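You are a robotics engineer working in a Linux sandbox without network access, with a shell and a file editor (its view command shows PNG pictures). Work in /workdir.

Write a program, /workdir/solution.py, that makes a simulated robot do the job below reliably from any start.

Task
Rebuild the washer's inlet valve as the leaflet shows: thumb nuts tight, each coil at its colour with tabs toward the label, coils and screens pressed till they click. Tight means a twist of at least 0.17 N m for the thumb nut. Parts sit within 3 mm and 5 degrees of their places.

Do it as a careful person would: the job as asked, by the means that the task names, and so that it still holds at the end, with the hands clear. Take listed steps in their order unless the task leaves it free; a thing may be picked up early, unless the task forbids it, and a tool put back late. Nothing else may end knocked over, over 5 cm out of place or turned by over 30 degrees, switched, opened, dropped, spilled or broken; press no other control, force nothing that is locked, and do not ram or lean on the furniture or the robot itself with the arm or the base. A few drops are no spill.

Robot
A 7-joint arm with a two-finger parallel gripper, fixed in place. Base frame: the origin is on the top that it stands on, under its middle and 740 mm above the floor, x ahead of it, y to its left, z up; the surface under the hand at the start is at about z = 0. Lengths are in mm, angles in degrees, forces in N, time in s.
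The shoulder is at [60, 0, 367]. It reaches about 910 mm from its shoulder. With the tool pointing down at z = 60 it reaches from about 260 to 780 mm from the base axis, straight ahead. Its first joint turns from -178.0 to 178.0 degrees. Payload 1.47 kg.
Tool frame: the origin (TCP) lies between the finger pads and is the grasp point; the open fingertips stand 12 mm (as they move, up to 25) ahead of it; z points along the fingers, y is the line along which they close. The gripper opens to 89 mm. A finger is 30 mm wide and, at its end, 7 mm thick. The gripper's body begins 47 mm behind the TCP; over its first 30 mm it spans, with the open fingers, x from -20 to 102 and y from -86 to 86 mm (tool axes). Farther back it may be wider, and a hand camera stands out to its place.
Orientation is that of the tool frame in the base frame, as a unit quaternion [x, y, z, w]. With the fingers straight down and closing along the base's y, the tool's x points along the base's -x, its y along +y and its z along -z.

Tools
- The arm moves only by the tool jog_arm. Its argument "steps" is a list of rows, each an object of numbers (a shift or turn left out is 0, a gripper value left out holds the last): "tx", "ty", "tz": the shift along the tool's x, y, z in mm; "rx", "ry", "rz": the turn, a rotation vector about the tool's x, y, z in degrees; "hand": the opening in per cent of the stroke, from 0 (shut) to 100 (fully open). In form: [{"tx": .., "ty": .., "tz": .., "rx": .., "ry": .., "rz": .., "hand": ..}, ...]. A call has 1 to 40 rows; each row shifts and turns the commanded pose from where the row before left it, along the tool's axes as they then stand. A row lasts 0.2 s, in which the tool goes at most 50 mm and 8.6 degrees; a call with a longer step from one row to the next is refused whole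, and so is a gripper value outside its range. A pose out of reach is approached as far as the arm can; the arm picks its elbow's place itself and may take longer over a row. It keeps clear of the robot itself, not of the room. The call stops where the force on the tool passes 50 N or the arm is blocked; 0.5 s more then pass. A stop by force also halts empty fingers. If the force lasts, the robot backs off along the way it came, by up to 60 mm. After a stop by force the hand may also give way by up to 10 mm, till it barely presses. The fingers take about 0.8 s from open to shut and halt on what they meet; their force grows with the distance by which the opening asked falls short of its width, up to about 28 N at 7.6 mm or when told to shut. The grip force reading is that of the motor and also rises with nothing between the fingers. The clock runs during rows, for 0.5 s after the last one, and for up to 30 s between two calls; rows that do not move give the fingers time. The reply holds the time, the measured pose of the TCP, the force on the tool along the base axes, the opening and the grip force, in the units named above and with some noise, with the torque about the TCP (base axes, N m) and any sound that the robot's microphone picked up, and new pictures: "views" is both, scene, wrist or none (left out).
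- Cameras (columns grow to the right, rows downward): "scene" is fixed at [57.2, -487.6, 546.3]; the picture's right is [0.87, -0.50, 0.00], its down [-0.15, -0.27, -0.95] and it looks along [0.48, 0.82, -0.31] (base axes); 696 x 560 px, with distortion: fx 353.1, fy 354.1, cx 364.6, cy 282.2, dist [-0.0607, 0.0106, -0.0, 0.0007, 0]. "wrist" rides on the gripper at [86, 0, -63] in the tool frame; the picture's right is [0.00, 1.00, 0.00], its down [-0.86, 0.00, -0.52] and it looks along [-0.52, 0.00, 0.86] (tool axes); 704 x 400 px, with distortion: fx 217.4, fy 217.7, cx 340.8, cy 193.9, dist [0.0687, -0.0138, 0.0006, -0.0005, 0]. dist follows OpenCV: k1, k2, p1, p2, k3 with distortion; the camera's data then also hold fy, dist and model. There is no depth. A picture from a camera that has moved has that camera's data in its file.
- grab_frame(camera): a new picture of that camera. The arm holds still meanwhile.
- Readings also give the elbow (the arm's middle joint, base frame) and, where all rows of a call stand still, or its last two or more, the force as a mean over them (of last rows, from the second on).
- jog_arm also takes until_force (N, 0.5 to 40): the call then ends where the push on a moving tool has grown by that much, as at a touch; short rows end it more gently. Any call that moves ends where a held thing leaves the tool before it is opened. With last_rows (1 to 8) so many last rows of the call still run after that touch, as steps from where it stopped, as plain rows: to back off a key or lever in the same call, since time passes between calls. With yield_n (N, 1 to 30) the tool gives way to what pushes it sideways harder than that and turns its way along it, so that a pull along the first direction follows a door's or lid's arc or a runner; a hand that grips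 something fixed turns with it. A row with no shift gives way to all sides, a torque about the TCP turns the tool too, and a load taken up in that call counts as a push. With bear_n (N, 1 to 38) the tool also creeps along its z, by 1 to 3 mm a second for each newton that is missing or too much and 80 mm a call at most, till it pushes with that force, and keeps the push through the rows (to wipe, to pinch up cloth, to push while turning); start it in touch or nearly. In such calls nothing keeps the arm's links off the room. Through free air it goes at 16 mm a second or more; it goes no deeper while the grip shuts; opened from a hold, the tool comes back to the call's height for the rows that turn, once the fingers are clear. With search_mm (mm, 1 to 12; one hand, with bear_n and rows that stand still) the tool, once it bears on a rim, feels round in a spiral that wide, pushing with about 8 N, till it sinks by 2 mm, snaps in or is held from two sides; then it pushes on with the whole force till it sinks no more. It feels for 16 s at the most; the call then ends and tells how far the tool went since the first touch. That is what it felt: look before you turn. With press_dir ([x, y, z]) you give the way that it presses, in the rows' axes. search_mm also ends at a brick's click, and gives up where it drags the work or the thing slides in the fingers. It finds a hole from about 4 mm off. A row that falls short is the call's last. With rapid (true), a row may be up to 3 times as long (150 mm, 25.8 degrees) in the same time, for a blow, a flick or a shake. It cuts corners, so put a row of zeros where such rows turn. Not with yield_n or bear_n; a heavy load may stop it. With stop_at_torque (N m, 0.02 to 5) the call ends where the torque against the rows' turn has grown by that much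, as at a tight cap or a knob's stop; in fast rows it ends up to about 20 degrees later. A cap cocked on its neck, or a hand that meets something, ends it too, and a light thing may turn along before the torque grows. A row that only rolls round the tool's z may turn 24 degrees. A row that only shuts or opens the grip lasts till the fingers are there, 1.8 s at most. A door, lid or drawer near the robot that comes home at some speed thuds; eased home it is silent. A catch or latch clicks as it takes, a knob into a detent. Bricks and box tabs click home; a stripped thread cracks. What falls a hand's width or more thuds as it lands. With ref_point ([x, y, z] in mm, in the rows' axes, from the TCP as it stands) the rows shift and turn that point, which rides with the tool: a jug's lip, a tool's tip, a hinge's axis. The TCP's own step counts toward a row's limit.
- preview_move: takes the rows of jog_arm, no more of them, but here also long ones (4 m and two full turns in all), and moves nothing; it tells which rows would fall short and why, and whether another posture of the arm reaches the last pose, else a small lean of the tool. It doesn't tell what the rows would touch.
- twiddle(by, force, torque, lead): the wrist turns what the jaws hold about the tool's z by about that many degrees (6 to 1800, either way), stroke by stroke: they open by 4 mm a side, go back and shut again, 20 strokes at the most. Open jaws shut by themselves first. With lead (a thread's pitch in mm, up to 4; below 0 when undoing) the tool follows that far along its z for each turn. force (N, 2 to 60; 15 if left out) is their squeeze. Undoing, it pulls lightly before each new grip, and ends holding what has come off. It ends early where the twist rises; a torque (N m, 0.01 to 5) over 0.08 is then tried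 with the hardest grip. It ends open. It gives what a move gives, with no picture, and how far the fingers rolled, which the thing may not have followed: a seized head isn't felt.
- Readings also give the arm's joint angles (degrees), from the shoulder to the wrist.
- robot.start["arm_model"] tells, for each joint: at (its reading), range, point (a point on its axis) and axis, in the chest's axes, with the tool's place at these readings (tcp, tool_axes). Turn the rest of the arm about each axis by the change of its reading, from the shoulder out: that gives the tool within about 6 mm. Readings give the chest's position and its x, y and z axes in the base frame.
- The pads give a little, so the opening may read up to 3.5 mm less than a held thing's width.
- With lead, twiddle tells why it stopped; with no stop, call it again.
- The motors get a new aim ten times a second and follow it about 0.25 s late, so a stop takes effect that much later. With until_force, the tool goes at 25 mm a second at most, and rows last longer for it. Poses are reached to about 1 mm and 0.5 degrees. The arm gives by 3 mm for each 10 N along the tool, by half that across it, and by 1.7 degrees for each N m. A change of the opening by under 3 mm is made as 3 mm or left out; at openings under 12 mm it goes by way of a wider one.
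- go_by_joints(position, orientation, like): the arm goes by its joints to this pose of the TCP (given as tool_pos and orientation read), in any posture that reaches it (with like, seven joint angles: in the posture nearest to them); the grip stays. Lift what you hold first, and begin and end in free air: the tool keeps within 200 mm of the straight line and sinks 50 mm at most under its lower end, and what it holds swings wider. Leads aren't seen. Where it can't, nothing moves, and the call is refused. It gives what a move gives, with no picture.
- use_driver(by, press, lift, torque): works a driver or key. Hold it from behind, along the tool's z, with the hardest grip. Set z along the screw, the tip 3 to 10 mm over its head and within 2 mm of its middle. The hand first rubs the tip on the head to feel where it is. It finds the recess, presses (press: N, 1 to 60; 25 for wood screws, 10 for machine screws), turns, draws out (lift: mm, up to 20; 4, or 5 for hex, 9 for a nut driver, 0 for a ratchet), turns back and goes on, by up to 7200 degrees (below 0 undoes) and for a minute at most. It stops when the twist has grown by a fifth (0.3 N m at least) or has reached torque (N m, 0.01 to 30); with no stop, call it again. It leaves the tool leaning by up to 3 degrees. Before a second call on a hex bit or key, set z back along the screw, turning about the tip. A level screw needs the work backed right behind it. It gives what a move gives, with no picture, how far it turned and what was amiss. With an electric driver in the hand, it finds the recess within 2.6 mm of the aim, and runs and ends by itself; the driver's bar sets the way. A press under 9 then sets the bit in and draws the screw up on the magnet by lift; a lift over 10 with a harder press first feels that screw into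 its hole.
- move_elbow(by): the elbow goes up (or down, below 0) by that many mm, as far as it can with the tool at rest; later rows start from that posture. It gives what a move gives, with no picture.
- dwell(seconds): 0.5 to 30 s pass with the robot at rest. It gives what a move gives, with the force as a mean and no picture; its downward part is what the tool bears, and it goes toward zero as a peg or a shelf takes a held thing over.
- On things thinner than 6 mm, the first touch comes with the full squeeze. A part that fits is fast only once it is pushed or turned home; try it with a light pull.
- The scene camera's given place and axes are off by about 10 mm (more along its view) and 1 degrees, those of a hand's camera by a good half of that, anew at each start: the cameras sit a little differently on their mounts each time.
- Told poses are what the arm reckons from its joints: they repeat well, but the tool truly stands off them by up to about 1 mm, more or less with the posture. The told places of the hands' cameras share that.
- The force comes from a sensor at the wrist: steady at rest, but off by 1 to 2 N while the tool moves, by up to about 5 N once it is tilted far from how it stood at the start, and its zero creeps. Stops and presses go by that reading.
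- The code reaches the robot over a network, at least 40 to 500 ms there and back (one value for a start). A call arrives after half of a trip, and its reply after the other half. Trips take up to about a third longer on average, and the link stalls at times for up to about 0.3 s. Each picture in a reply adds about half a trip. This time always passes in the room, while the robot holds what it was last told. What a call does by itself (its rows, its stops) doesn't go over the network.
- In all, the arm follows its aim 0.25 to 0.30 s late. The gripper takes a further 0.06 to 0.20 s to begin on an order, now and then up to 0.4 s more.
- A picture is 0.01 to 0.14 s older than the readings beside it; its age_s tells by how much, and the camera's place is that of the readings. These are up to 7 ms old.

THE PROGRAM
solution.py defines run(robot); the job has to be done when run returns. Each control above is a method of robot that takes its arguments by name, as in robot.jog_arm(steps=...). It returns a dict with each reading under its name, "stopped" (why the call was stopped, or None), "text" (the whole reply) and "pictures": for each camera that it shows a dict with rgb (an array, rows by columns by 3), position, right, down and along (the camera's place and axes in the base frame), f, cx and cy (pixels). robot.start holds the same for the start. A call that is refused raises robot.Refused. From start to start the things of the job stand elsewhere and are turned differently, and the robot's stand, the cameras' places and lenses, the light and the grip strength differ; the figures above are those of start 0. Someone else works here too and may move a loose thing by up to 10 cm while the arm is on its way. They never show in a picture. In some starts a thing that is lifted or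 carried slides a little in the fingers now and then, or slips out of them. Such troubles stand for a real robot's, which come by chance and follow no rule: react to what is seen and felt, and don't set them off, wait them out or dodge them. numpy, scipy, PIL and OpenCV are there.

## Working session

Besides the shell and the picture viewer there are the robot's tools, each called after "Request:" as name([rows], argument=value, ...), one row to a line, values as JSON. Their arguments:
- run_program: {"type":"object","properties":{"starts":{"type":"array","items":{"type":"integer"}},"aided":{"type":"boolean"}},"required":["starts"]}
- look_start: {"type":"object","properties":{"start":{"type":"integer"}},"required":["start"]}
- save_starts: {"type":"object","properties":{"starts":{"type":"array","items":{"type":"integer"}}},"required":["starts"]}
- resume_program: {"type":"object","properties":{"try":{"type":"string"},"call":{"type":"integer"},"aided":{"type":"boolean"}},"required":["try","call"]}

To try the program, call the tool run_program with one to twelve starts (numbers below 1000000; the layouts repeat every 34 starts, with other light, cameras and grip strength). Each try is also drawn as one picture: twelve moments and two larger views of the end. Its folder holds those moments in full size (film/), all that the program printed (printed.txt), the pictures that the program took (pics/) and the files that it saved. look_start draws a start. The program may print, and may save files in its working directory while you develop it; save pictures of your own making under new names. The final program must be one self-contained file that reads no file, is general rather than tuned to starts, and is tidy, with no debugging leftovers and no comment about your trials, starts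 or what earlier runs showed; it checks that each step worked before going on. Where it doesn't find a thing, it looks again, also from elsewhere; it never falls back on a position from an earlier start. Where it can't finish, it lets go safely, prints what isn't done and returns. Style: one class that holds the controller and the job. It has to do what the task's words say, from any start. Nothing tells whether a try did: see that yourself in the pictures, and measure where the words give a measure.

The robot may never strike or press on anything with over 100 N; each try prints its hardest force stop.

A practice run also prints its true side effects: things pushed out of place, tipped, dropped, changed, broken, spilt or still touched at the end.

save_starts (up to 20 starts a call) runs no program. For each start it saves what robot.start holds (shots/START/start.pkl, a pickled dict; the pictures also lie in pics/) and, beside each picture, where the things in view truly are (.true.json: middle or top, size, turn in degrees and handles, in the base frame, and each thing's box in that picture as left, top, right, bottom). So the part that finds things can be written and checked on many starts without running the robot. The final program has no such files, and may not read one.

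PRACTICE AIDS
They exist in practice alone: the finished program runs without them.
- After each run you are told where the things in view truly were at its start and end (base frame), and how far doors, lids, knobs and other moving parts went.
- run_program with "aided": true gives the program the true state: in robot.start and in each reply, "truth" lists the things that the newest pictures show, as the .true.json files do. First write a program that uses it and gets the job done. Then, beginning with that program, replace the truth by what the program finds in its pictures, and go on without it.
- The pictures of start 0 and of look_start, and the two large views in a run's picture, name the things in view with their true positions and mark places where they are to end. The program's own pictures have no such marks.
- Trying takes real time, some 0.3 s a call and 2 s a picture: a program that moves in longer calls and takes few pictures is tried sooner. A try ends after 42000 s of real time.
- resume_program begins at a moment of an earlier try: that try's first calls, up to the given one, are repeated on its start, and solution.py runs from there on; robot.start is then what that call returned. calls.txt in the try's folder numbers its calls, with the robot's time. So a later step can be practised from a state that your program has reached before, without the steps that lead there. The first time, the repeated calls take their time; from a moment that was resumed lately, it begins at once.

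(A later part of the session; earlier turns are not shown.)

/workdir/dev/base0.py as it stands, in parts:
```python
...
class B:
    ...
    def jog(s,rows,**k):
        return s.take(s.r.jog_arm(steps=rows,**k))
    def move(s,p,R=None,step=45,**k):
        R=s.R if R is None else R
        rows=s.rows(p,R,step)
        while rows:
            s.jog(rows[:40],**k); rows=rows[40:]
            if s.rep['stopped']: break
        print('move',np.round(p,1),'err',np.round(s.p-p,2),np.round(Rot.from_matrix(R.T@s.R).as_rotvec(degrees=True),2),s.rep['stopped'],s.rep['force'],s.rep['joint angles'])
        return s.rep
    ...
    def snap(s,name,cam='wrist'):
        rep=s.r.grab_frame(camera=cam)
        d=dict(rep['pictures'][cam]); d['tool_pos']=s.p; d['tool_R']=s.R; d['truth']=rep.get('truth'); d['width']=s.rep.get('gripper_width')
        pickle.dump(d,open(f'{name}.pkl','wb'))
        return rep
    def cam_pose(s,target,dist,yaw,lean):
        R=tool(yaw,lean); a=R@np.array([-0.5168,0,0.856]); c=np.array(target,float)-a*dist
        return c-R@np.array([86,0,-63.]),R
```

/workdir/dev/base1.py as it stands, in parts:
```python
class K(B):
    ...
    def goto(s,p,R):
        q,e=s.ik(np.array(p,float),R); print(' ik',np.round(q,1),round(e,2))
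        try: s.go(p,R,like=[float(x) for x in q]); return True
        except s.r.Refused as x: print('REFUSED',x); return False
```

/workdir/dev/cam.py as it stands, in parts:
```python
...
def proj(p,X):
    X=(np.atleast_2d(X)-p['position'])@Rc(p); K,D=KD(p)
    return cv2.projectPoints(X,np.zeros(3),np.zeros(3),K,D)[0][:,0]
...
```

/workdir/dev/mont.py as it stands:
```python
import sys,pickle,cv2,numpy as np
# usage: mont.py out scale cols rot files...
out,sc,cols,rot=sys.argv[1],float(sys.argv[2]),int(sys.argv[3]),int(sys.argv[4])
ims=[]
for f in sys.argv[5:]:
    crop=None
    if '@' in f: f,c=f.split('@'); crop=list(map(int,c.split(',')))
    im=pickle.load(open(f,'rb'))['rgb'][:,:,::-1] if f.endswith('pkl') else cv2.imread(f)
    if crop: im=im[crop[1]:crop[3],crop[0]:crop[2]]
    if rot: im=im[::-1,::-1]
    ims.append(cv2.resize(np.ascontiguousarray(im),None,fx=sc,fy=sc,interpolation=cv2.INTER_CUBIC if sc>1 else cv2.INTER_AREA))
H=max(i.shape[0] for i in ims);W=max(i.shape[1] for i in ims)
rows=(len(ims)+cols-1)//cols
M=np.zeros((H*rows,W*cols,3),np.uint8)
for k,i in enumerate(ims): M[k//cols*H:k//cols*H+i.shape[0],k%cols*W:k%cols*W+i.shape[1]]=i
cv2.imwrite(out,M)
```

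```bash
cd /workdir; cat dev/base0.py dev/base1.py > solution.py; cat >> solution.py <<'E'
def run(robot):
    import sys; sys.stdout=open('log.txt','w')
    b=K(robot)
    b.move(b.p+[0,0,50])
    k=0
    for yw,lean,dist in ((180,-28,140),(150,0,140),(60,-25,140),(60,20,150),(-60,0,150),(-120,-20,140),(110,25,170)):
        p,R=b.cam_pose([345,79,15],dist,yw,lean)
        if b.goto(p+[0,0,60],R): b.move(p,R); b.jog([{}]); b.snap(f'trayA{k}'); b.move(p+[0,0,60],R)
        k+=1
    k=0
    for yw,lean,dist in ((160,-28,140),(160,0,150),(60,-25,140),(55,20,160),(-120,-25,140),(-120,20,160),(100,-28,190)):
        p,R=b.cam_pose([715,-225,15],dist,yw,lean)
        if b.goto(p+[0,0,60],R): b.move(p,R); b.jog([{}]); b.snap(f'trayB{k}'); b.move(p+[0,0,60],R)
        k+=1
    sys.stdout.flush()
E
R=runs/005_start19; python3 dev/mont.py tmp/a.png 1.3 2 1 $R/hand{100,40,12,0}.pkl
```

```text
(no output)
```

Request:
run_program(starts=[19], aided=true)

```text
start 19: the program ran to its end; ended at 89 s after 63 calls; force stops 0; side effects: none; picture: runs/007_start19/film.png
truly, at the start (base frame, mm): inlet valve body middle [512.0, -87.0, 23.0], turned -160.0 degrees; diaphragm middle [268.0, 72.0, 4.0], turned -40.0 degrees; guide tube middle [303.0, 114.0, 18.0], turned -40.0 degrees; diaphragm middle [310.0, 36.0, 4.0], turned -40.0 degrees; guide tube middle [345.0, 79.0, 18.0], turned -40.0 degrees; diaphragm middle [352.0, 1.0, 4.0], turned -40.0 degrees; guide tube middle [388.0, 43.0, 18.0], turned -40.0 degrees; retainer plate middle [758.0, -180.0, 10.0], turned -35.0 degrees; thumb nut middle [698.0, -205.0, 6.0], turned -35.0 degrees; thumb nut middle [755.0, -246.0, 6.0], turned -35.0 degrees; red coil middle [748.0, -308.0, 16.0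], turned -35.0 degrees; yellow coil middle [642.0, -233.0, 16.0], turned -35.0 degrees; blue coil middle [695.0, -270.0, 16.0], turned -35.0 degrees; inlet screen middle [358.0, 140.0, 9.0], turned -40.0 degrees; inlet screen middle [404.0, 101.0, 9.0], turned -40.0 degrees; inlet valve leaflet middle [499.0, 274.0, 125.0], turned -36.0 degrees
truly, at the end (base frame, mm): inlet valve body middle [512.0, -87.0, 23.0], turned -160.0 degrees; diaphragm middle [268.0, 72.0, 4.0], turned -40.0 degrees; guide tube middle [303.0, 114.0, 18.0], turned -40.0 degrees; diaphragm middle [310.0, 36.0, 4.0], turned -40.0 degrees; guide tube middle [345.0, 79.0, 18.0], turned -40.0 degrees; diaphragm middle [352.0, 1.0, 4.0], turned -40.0 degrees; guide tube middle [388.0, 43.0, 18.0], turned -40.0 degrees; retainer plate middle [758.0, -180.0, 10.0], turned -35.0 degrees; thumb nut middle [698.0, -205.0, 6.0], turned -35.0 degrees; thumb nut middle [755.0, -246.0, 6.0], turned -35.0 degrees; red coil middle [748.0, -308.0, 16.0], turned -35.0 degrees; yellow coil middle [642.0, -233.0, 16.0], turned -35.0 degrees; blue coil middle [695.0, -270.0, 16.0], turned -35.0 degrees; inlet screen middle [358.0, 140.0, 9.0], turned -40.0 degrees; inlet screen middle [404.0, 101.0, 9.0], turned -40.0 degrees; coil tray middle [727.0, -225.0, -1.0], turned -35.0 degrees
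```

View /workdir/tmp/a.png

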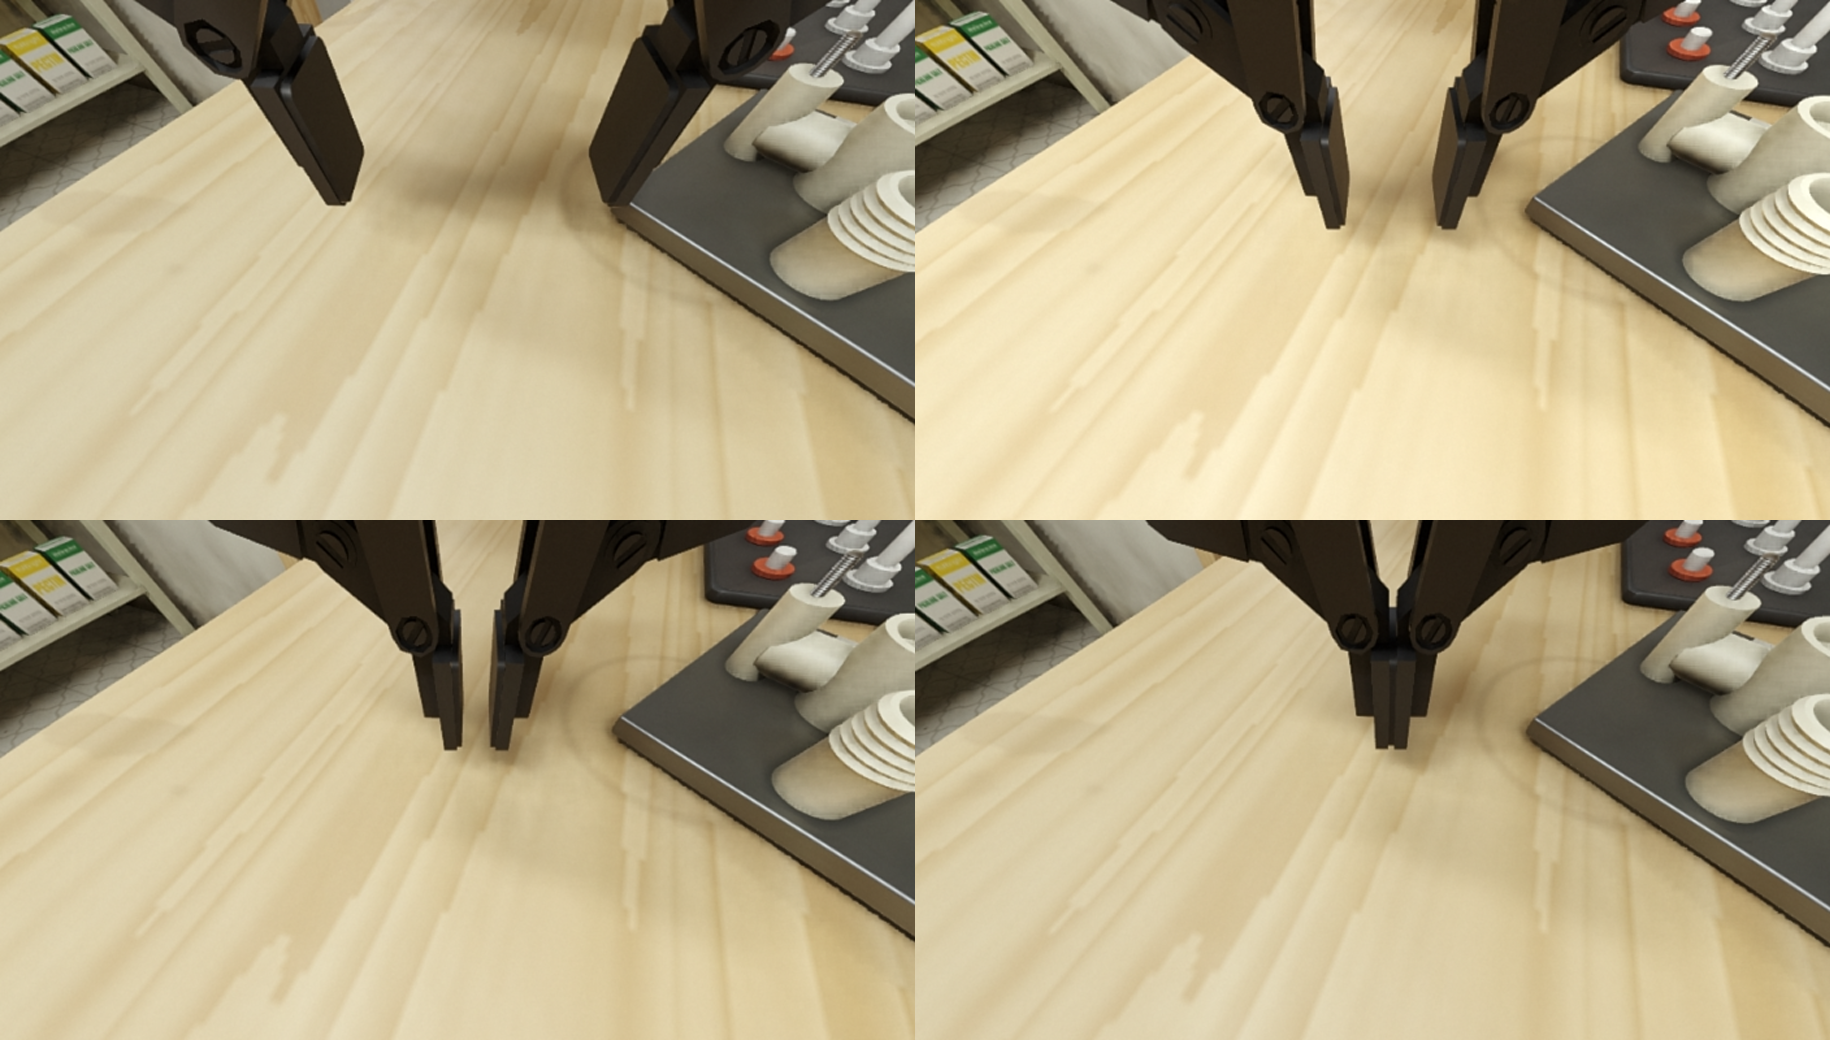

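```bash
cd /workdir; cat > dev/ba.py <<'E'
import numpy as np, cv2, pickle, glob
from scipy.optimize import least_squares
from scipy.spatial.transform import Rotation as Rot
from scipy import ndimage as ndi
class V:
    def __init__(s,f):
        d=pickle.load(open(f,'rb')); s.d=d; s.rgb=d['rgb']; s.f=f
        s.R0=Rot.from_matrix(np.array([d['right'],d['down'],d['along']]).T).as_matrix(); s.p0=np.array(d['position'],float)
        s.K=np.array([d['f'],d['fy'],d['cx'],d['cy']]); s.D=np.array(d['dist'],float); s.set(np.zeros(6)); s.K0=s.K.copy(); s.D0=s.D.copy()
        s.im=cv2.GaussianBlur(s.rgb.astype(np.float32),(0,0),0.5)
    def set(s,m,e=None):
        s.R=s.R0@cv2.Rodrigues(np.radians(m[3:6]))[0]; s.p=s.p0+s.R0@m[:3]
        if e is not None: s.p=s.p+e[:3]; s.R=cv2.Rodrigues(np.radians(e[3:6]))[0]@s.R
    def proj(s,X):
        c=(np.atleast_2d(X)-s.p)@s.R; x=c[:,0]/c[:,2]; y=c[:,1]/c[:,2]; r=x*x+y*y; k1,k2,p1,p2,k3=s.D
        g=1+r*(k1+r*(k2+r*k3))
        return np.c_[s.K[0]*(x*g+2*p1*x*y+p2*(r+2*x*x))+s.K[2],s.K[1]*(y*g+p1*(r+2*y*y)+2*p2*x*y)+s.K[3]]
    def ray(s,uv):
        K=np.array([[s.K[0],0,s.K[2]],[0,s.K[1],s.K[3]],[0,0,1]])
        n=cv2.undistortPointsIter(np.array(uv,float).reshape(-1,1,2),K,s.D,None,None,(3,50,1e-9))[:,0]
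        return np.c_[n,np.ones(len(n))]@s.R.T
    def hit(s,uv,z):
        r=s.ray(uv); return s.p+r*((z-s.p[2])/r[:,2])[:,None]
    def edges(s,X,T,w):
        u=s.proj(X); t=s.proj(X+0.1*T)-u; t/=np.linalg.norm(t,axis=1)[:,None]+1e-9; n=np.c_[t[:,1],-t[:,0]]
        k=np.arange(-w-0.5,w+0.51,0.25); g=(u[:,None]+n[:,None]*k[None,:,None]).astype(np.float32)
        v=cv2.remap(s.im,g[...,0],g[...,1],cv2.INTER_CUBIC)
        m=np.linalg.norm(v[:,4:]-v[:,:-4],axis=2); j=m.argmax(1); i=np.arange(len(j)); ok=(j>0)&(j<m.shape[1]-1); j=np.clip(j,1,m.shape[1]-2)
        a,b,c=m[i,j-1],m[i,j],m[i,j+1]; off=k[2:-2][j]+0.25*0.5*(a-c)/np.minimum(a-2*b+c,-1e-6)
        ok&=(b>10)&(u[:,0]>5)&(u[:,0]<698)&(u[:,1]>5)&(u[:,1]<394)
        return u+n*off[:,None],n,ok,b
    def ortho(s,o,ex,ey,w,h,res):
        a,b=np.meshgrid(np.arange(-w,w,res),np.arange(h,-h,-res)); X=np.array(o)+a.reshape(-1,1)*ex+b.reshape(-1,1)*ey
        u=s.proj(X).astype(np.float32)
        return cv2.remap(s.rgb,u[:,0].reshape(a.shape),u[:,1].reshape(a.shape),cv2.INTER_CUBIC)
def rz(a): return cv2.Rodrigues(np.array([0,0,np.radians(a)]))[0]
def circ(x,y,z,r,n=24):
    a=np.arange(n)*2*np.pi/n
    return np.c_[x+r*np.cos(a),y+r*np.sin(a),np.full(n,z)],np.c_[-np.sin(a),np.cos(a),0*a]
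def seg(a,b,n=8):
    a=np.array(a,float);b=np.array(b,float);t=(np.arange(n)+0.8)/(n+0.6)
    return a+(b-a)*t[:,None],np.tile((b-a)/np.linalg.norm(b-a),(n,1))
def rect(x0,x1,y0,y1,z,nx=8,ny=4):
    return [seg((x0,y0,z),(x1,y0,z),nx),seg((x1,y0,z),(x1,y1,z),ny),seg((x1,y1,z),(x0,y1,z),nx),seg((x0,y1,z),(x0,y0,z),ny)]
def cat(L): return np.vstack([l[0] for l in L]),np.vstack([l[1] for l in L])
def overlay(v,X,sc=4,pad=12,col=(0,255,0),box=None):
    u=v.proj(X); x0,y0=np.maximum(u.min(0)-pad,0).astype(int); x1,y1=(u.max(0)+pad).astype(int)
    if box: x0,y0,x1,y1=box
    im=cv2.resize(np.ascontiguousarray(v.rgb[y0:y1,x0:x1,::-1]),None,fx=sc,fy=sc,interpolation=cv2.INTER_CUBIC)
    for p in u: cv2.circle(im,tuple(np.round((p-[x0,y0]+0.5)*sc-0.5).astype(int)),1,col,-1)
    return im
def tile(ims,cols,out):
    H=max(i.shape[0] for i in ims);W=max(i.shape[1] for i in ims); rows=(len(ims)+cols-1)//cols
    M=np.zeros((H*rows,W*cols,3),np.uint8)
    for k,i in enumerate(ims): M[k//cols*H:k//cols*H+i.shape[0],k%cols*W:k%cols*W+i.shape[1]]=i
    cv2.imwrite(out,M)
E
cat > dev/ba1.py <<'E'
from ba import *
Vs=[V(f'/workdir/runs/005_start19/valve{k}.pkl') for k in range(12)]
obs=[]
for v in Vs:
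    hsv=cv2.cvtColor(v.rgb,cv2.COLOR_RGB2HSV).astype(int); h,s,val=hsv[...,0],hsv[...,1],hsv[...,2]
    for i,m in enumerate((((h<6)|(h>170))&(s>110),(h>23)&(h<34)&(s>140),(h>98)&(h<115)&(s>90))):
        n,l,st,c=cv2.connectedComponentsWithStats(m.astype(np.uint8))
        e=v.proj(rz(-160)@np.array([(i-1)*40,-47,10])+[512,-87,-7])[0]
        q=v.proj(np.array([[(i-1)*40+a,-47+b,10] for a,b in((-17,-5),(17,-5),(17,5),(-17,5))])@rz(-160).T+[512,-87,-7]); A=cv2.contourArea(q.astype(np.float32))
        for j in range(1,n):
            if np.linalg.norm(c[j]-e)<16 and st[j,4]>0.8*A: obs.append((v,i,c[j]))
print(len(obs))
def f(x):
    for v in Vs: v.set(x[:6])
    return np.r_[np.concatenate([v.proj(x[6+3*i:9+3*i])[0]-c for v,i,c in obs]),x[:3]/20]
x0=np.r_[np.zeros(6),np.concatenate([rz(-160)@np.array([(i-1)*40,-47,10])+[512,-87,-7] for i in range(3)])]
r=least_squares(f,x0,loss='soft_l1',f_scale=0.5); print(np.round(r.x[:6],2),np.round((r.x[6:].reshape(3,3)-[512,-87,-7])@rz(-160),2),np.std(r.fun)); np.save('/workdir/tmp/m0.npy',r.x[:6])
R=rz(-160);o=np.array([512,-87,-7.])
ims=[]
for z in (10,36,44,50):
    im=np.median([v.ortho(o+[0,0,z],R[:,0],R[:,1],110,75,0.25) for v in Vs],axis=0).astype(np.uint8)[:,:,::-1].copy()
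    for g in range(-100,101,20):
        for h in range(-60,61,20): cv2.circle(im,((g+110)*4,(75-h)*4),1,(255,0,255),-1)
    ims.append(im)
tile(ims,2,'/workdir/tmp/a.png')
E
cd dev && python3 ba1.py
```

```text
33
[ 1.5   2.2   1.1   0.28  0.01 -0.97] [[-4.034e+01 -5.021e+01  1.292e+01]
 [-1.000e-02 -5.004e+01  1.298e+01]
 [ 4.028e+01 -4.998e+01  1.324e+01]] 0.40700860256956256
```

View /workdir/tmp/a.png

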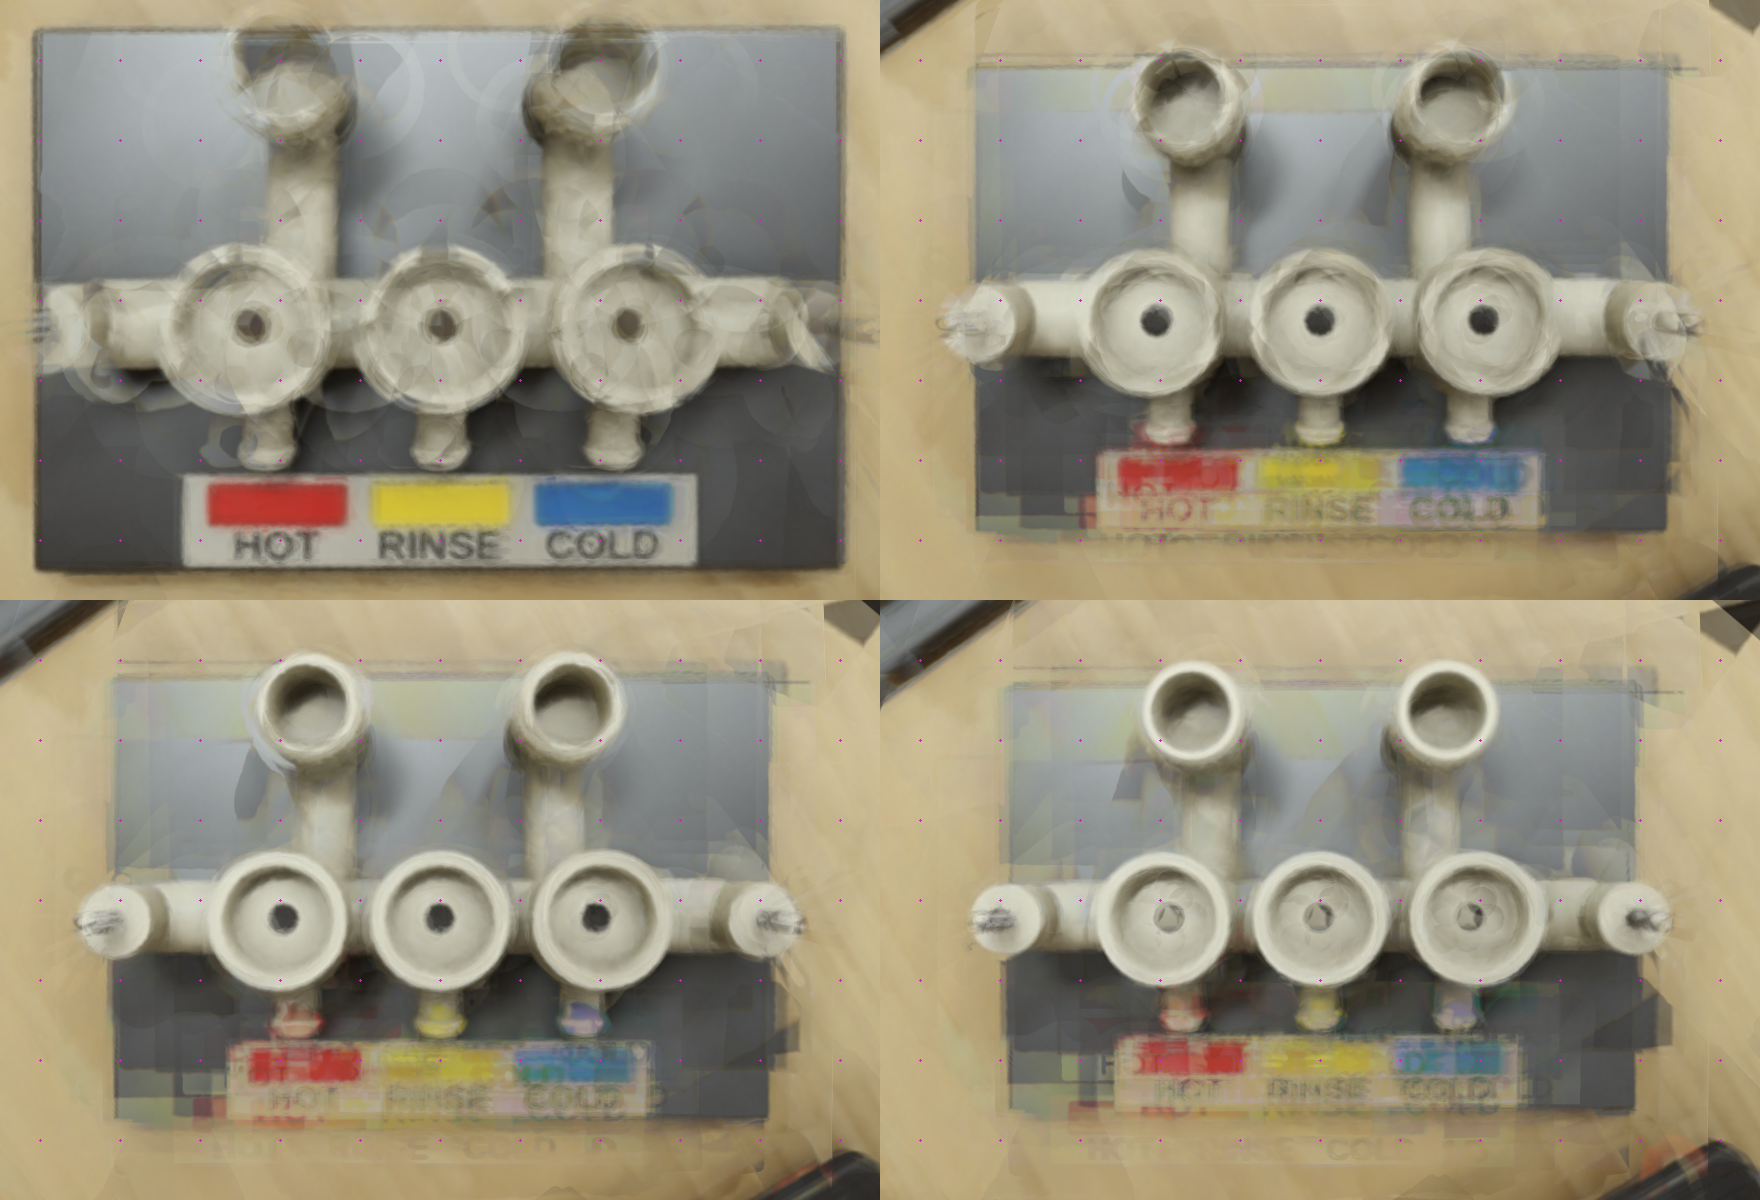

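```bash
cd /workdir/dev; cat > ba2.py <<'E'
from ba import *
import sys
Vs=[V(f'/workdir/runs/005_start19/valve{k}.pkl') for k in range(12)]
G=dict(x=512,y=-87,z=-7,yaw=-160,cx=40,cy=-5,cz=47,cro=17,cri=13,dz=40,dr=3.4,px=32,py=47,pz=51,pro=12.7,pri=9.6,sx=80,sz=47,sr=9,lx=40,ly=-50,lw=17,lh=5,lz=13,Lw=63,L0=-65,L1=-42.5,bx=100,by=67,bz=12.5)
keys=[k for k in G if k not in('z','cy')]
def model(g):
    L=[]
    for i in (-1,0,1):
        L+=[circ(i*g['cx'],g['cy'],g['cz'],g['cro']),circ(i*g['cx'],g['cy'],g['cz'],g['cri']),circ(i*g['cx'],g['cy'],g['dz'],g['dr'],12)]
        L+=rect(i*g['lx']-g['lw'],i*g['lx']+g['lw'],g['ly']-g['lh'],g['ly']+g['lh'],g['lz'])
    for i in (-1,1):
        L+=[circ(i*g['px'],g['py'],g['pz'],g['pro']),circ(i*g['px'],g['py'],g['pz'],g['pri']),circ(i*g['sx'],g['cy'],g['sz'],g['sr'])]
    L+=rect(-g['Lw'],g['Lw'],g['L0'],g['L1'],g['lz'])+rect(-g['bx'],g['bx'],-g['by'],g['by'],g['bz'],12,10)
    X,T=cat(L);R=rz(g['yaw'])
    return X@R.T+[g['x'],g['y'],g['z']],T@R.T
for intr in (0,1):
    x=np.r_[np.load('/workdir/tmp/m0.npy'),np.zeros(6),np.zeros(6*len(Vs)),[G[k] for k in keys]]
    def un(x):
        for i,v in enumerate(Vs):
            v.set(x[:6],x[12+6*i:18+6*i]); v.K=v.K0+x[6:10]*intr; v.D=v.D0+np.r_[x[10:12]*0.01*intr,0,0,0]
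        return {**G,**dict(zip(keys,x[12+6*len(Vs):]))}
    for w in (2.5,1.5,1.25):
        X,T=model(un(x)); E=[v.edges(X,T,w) for v in Vs]
        def f(x):
            X,_=model(un(x))
            return np.concatenate([(((v.proj(X)-e[0])*e[1]).sum(1))[e[2]] for v,e in zip(Vs,E)]+[x[6:12]*0.01,(x[12:12+6*len(Vs)].reshape(-1,6)/[.3,.3,.3,.06,.06,.06]).ravel()*0.25])
        r=least_squares(f,x,loss='soft_l1',f_scale=0.3,max_nfev=15); x=r.x
    print('mount',np.round(x[:6],2),'intr',np.round(x[6:12],2),'mad',np.median(np.abs(r.fun)))
    print({k:round(float(v),2) for k,v in un(x).items()})
    print(np.round(x[12:12+6*len(Vs)].reshape(-1,6),2)) if not intr else print(x[12:12+6*len(Vs)].reshape(-1,6).std(0))
    if not intr: np.save('/workdir/tmp/m1.npy',x[:6])
X,T=model(un(x)); tile([overlay(Vs[k],X,3) for k in (0,3)],2,'/workdir/tmp/a.png')
E
time python3 ba2.py
```

```text
mount [ 1.34  1.35  6.42  0.05  0.01 -0.13] intr [-0. -0. -0. -0.  0.  0.] mad 0.143434804294852
{'x': 512.38, 'y': -87.31, 'z': -7.0, 'yaw': -160.69, 'cx': 38.65, 'cy': -5.0, 'cz': 46.8, 'cro': 16.52, 'cri': 13.04, 'dz': 40.18, 'dr': 3.63, 'px': 30.91, 'py': 45.35, 'pz': 49.85, 'pro': 11.79, 'pri': 9.51, 'sx': 77.29, 'sz': 46.84, 'sr': 8.73, 'lx': 38.51, 'ly': -47.93, 'lw': 16.4, 'lh': 6.3, 'lz': 15.26, 'Lw': 60.55, 'L0': -63.16, 'L1': -41.66, 'bx': 96.43, 'by': 63.65, 'bz': 14.15}
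[[ 0.07  0.03  0.04  0.01  0.01  0.01]
 [-0.06  0.01  0.23  0.02 -0.01  0.01]
 [-0.09  0.12  0.2  -0.    0.01 -0.01]
 [-0.12 -0.4   0.17  0.09  0.02  0.  ]
 [-0.21 -0.    0.18 -0.03  0.04  0.02]
 [ 0.56 -0.05  0.42 -0.    0.08 -0.03]
 [-0.03 -0.16  0.06  0.1  -0.03  0.03]
 [ 0.08  0.44 -0.   -0.04  0.09 -0.03]
 [-0.19 -0.16 -0.05  0.03 -0.06  0.02]
 [-0.22  0.07 -0.56  0.08  0.02 -0.02]
 [ 0.1  -0.27 -2.26  0.03 -0.01 -0.02]
 [ 0.42  0.93 -2.12  0.14  0.03  0.01]]
mount [ 1.18  1.4   6.72  0.05 -0.01 -0.17] intr [ 0.26  0.3  -0.31  0.1   0.83 -0.29] mad 0.14092510722306273
{'x': 512.4, 'y': -87.34, 'z': -7.0, 'yaw': -160.63, 'cx': 38.5, 'cy': -5.0, 'cz': 46.74, 'cro': 16.45, 'cri': 12.99, 'dz': 40.15, 'dr': 3.61, 'px': 30.78, 'py': 45.14, 'pz': 49.79, 'pro': 11.73, 'pri': 9.46, 'sx': 76.9, 'sz': 46.8, 'sr': 8.67, 'lx': 38.35, 'ly': -47.75, 'lw': 16.33, 'lh': 6.27, 'lz': 15.31, 'Lw': 60.26, 'L0': -62.89, 'L1': -41.5, 'bx': 95.8, 'by': 63.3, 'bz': 14.39}
[0.25229043 0.34715305 1.00752514 0.05924763 0.03959904 0.01978892]
real	0m12.823s
user	0m21.250s
sys	0m0.104s
```

View /workdir/tmp/a.png

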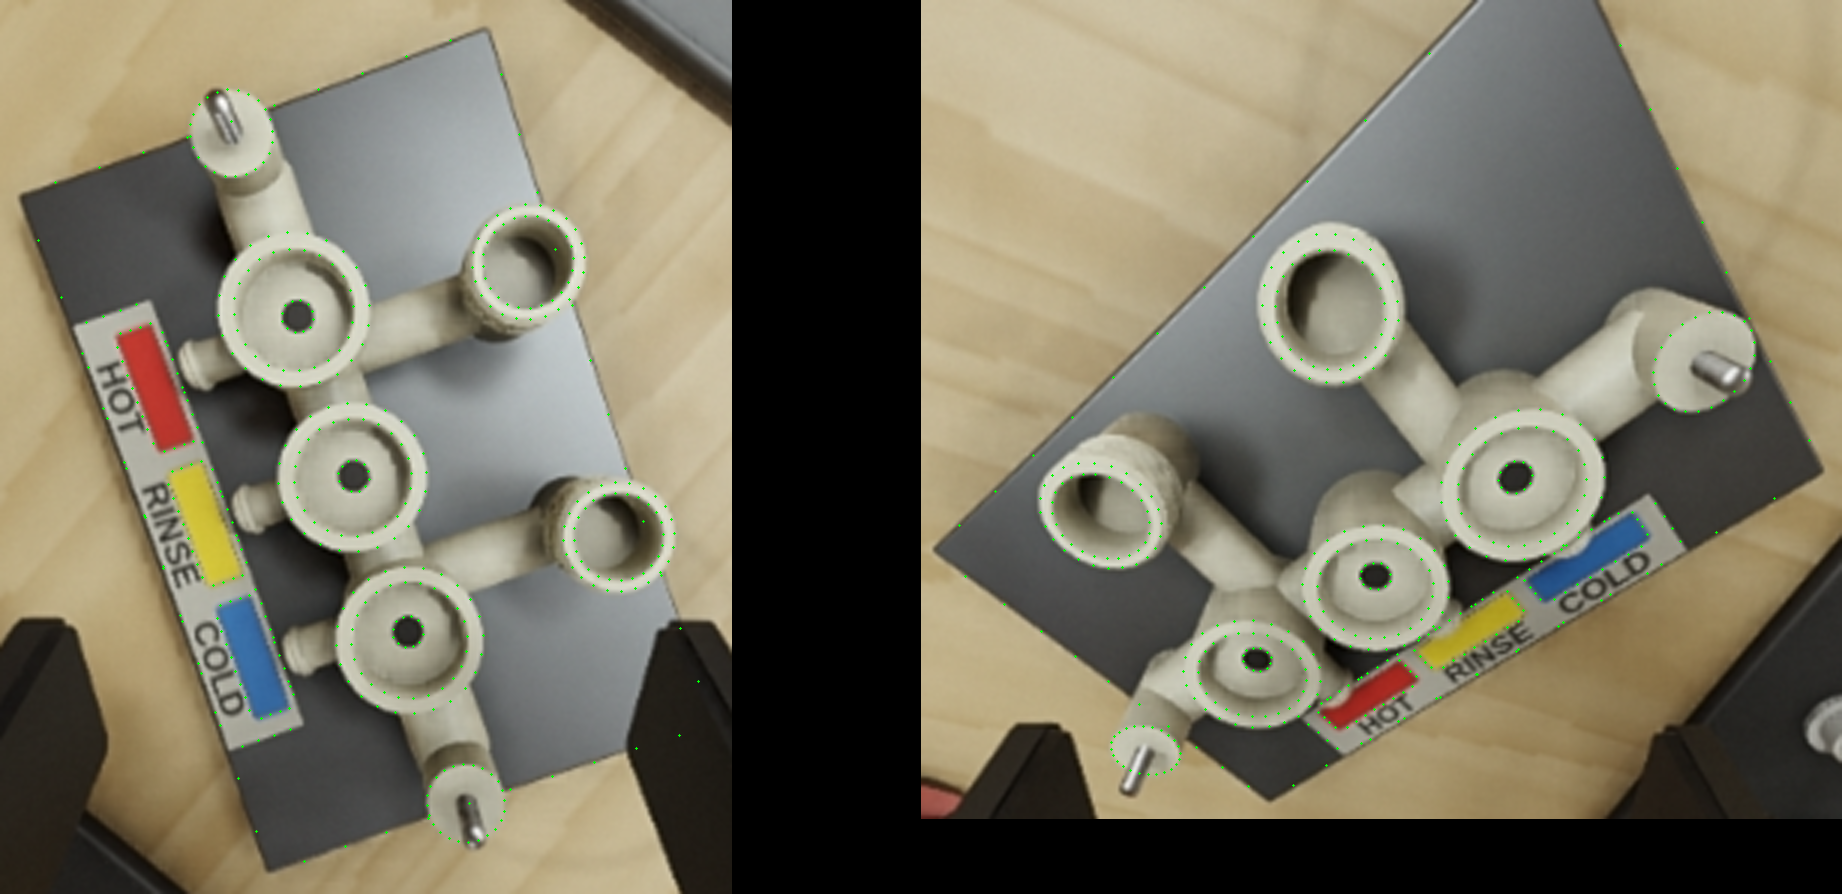

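```bash
cd /workdir/dev; sed -i "s/if k not in('z','cy')/if k not in('z','cy','cx')/; s/lh=5,/lh=5.3,/" ba2.py; python3 ba2.py; cat > v1.py <<'E'
from ba import *
m=np.load('/workdir/tmp/m1.npy')
A=[V(f) for f in sorted(glob.glob('/workdir/runs/007_start19/trayA*.pkl'))]; B=[V(f) for f in sorted(glob.glob('/workdir/runs/007_start19/trayB*.pkl'))]
print(len(A),len(B))
def face(v,c,h=26,res=0.2):
    c=np.array(c,float); d=c-v.p; d/=np.linalg.norm(d); ex=np.cross(d,[0,0,1]); ex/=np.linalg.norm(ex); ey=np.cross(ex,d)
    return v.ortho(c,ex,ey,h,h,res)[:,:,::-1]
ims=[]
for Vs,c in ((A,(310,36,4)),(A,(345,79,18)),(A,(404,101,9)),(B,(698,-205,6)),(B,(695,-270,16))):
    for v in Vs: v.set(m); ims.append(face(v,c))
    ims+=[ims[-1]*0]*(7-len(Vs))
tile(ims,7,'/workdir/tmp/a.png')
E
python3 v1.py
```

```text
mount [ 1.45  1.45  0.78  0.02 -0.01 -0.08] intr [-0. -0.  0.  0.  0.  0.] mad 0.1450971359284585
{'x': 512.22, 'y': -86.94, 'z': -7.0, 'yaw': -160.74, 'cx': 40.0, 'cy': -5.0, 'cz': 47.16, 'cro': 17.1, 'cri': 13.49, 'dz': 40.32, 'dr': 3.75, 'px': 31.99, 'py': 47.1, 'pz': 50.25, 'pro': 12.2, 'pri': 9.84, 'sx': 79.98, 'sz': 47.21, 'sr': 9.03, 'lx': 39.86, 'ly': -49.52, 'lw': 16.96, 'lh': 6.58, 'lz': 14.6, 'Lw': 62.66, 'L0': -65.25, 'L1': -42.98, 'bx': 99.78, 'by': 65.89, 'bz': 13.38}
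[[ 0.08  0.1  -0.19  0.07  0.02  0.  ]
 [-0.32  0.01  0.06  0.12 -0.01  0.01]
 [-0.05  0.18 -0.03  0.04  0.05 -0.01]
 [-0.13 -0.12 -0.1   0.14  0.05 -0.  ]
 [-0.05  0.15  0.05  0.04  0.07  0.02]
 [ 0.6  -0.07  0.22  0.05  0.14 -0.03]
 [-0.05 -0.17 -0.13  0.21 -0.02  0.03]
 [ 0.06  0.33 -0.04  0.04  0.11 -0.02]
 [-0.16 -0.01  0.41  0.12 -0.02  0.03]
 [-0.3   0.03 -0.32  0.12  0.01 -0.01]
 [ 0.24 -0.29  0.19  0.09 -0.03 -0.01]
 [ 0.32 -0.13 -0.04  0.15  0.05  0.  ]]
mount [ 1.3   1.5   0.85  0.04 -0.04 -0.1 ] intr [-0.2  -0.17 -0.33 -0.01  0.83 -0.41] mad 0.14660568333266474
{'x': 512.23, 'y': -86.95, 'z': -7.0, 'yaw': -160.7, 'cx': 40.0, 'cy': -5.0, 'cz': 47.14, 'cro': 17.09, 'cri': 13.49, 'dz': 40.3, 'dr': 3.75, 'px': 31.97, 'py': 47.08, 'pz': 50.24, 'pro': 12.18, 'pri': 9.82, 'sx': 79.88, 'sz': 47.21, 'sr': 9.0, 'lx': 39.85, 'ly': -49.51, 'lw': 16.96, 'lh': 6.57, 'lz': 14.55, 'Lw': 62.62, 'L0': -65.21, 'L1': -42.98, 'bx': 99.58, 'by': 65.82, 'bz': 13.46}
[0.25886009 0.14931446 0.21709179 0.05190317 0.05442927 0.02139531]
6 6
```

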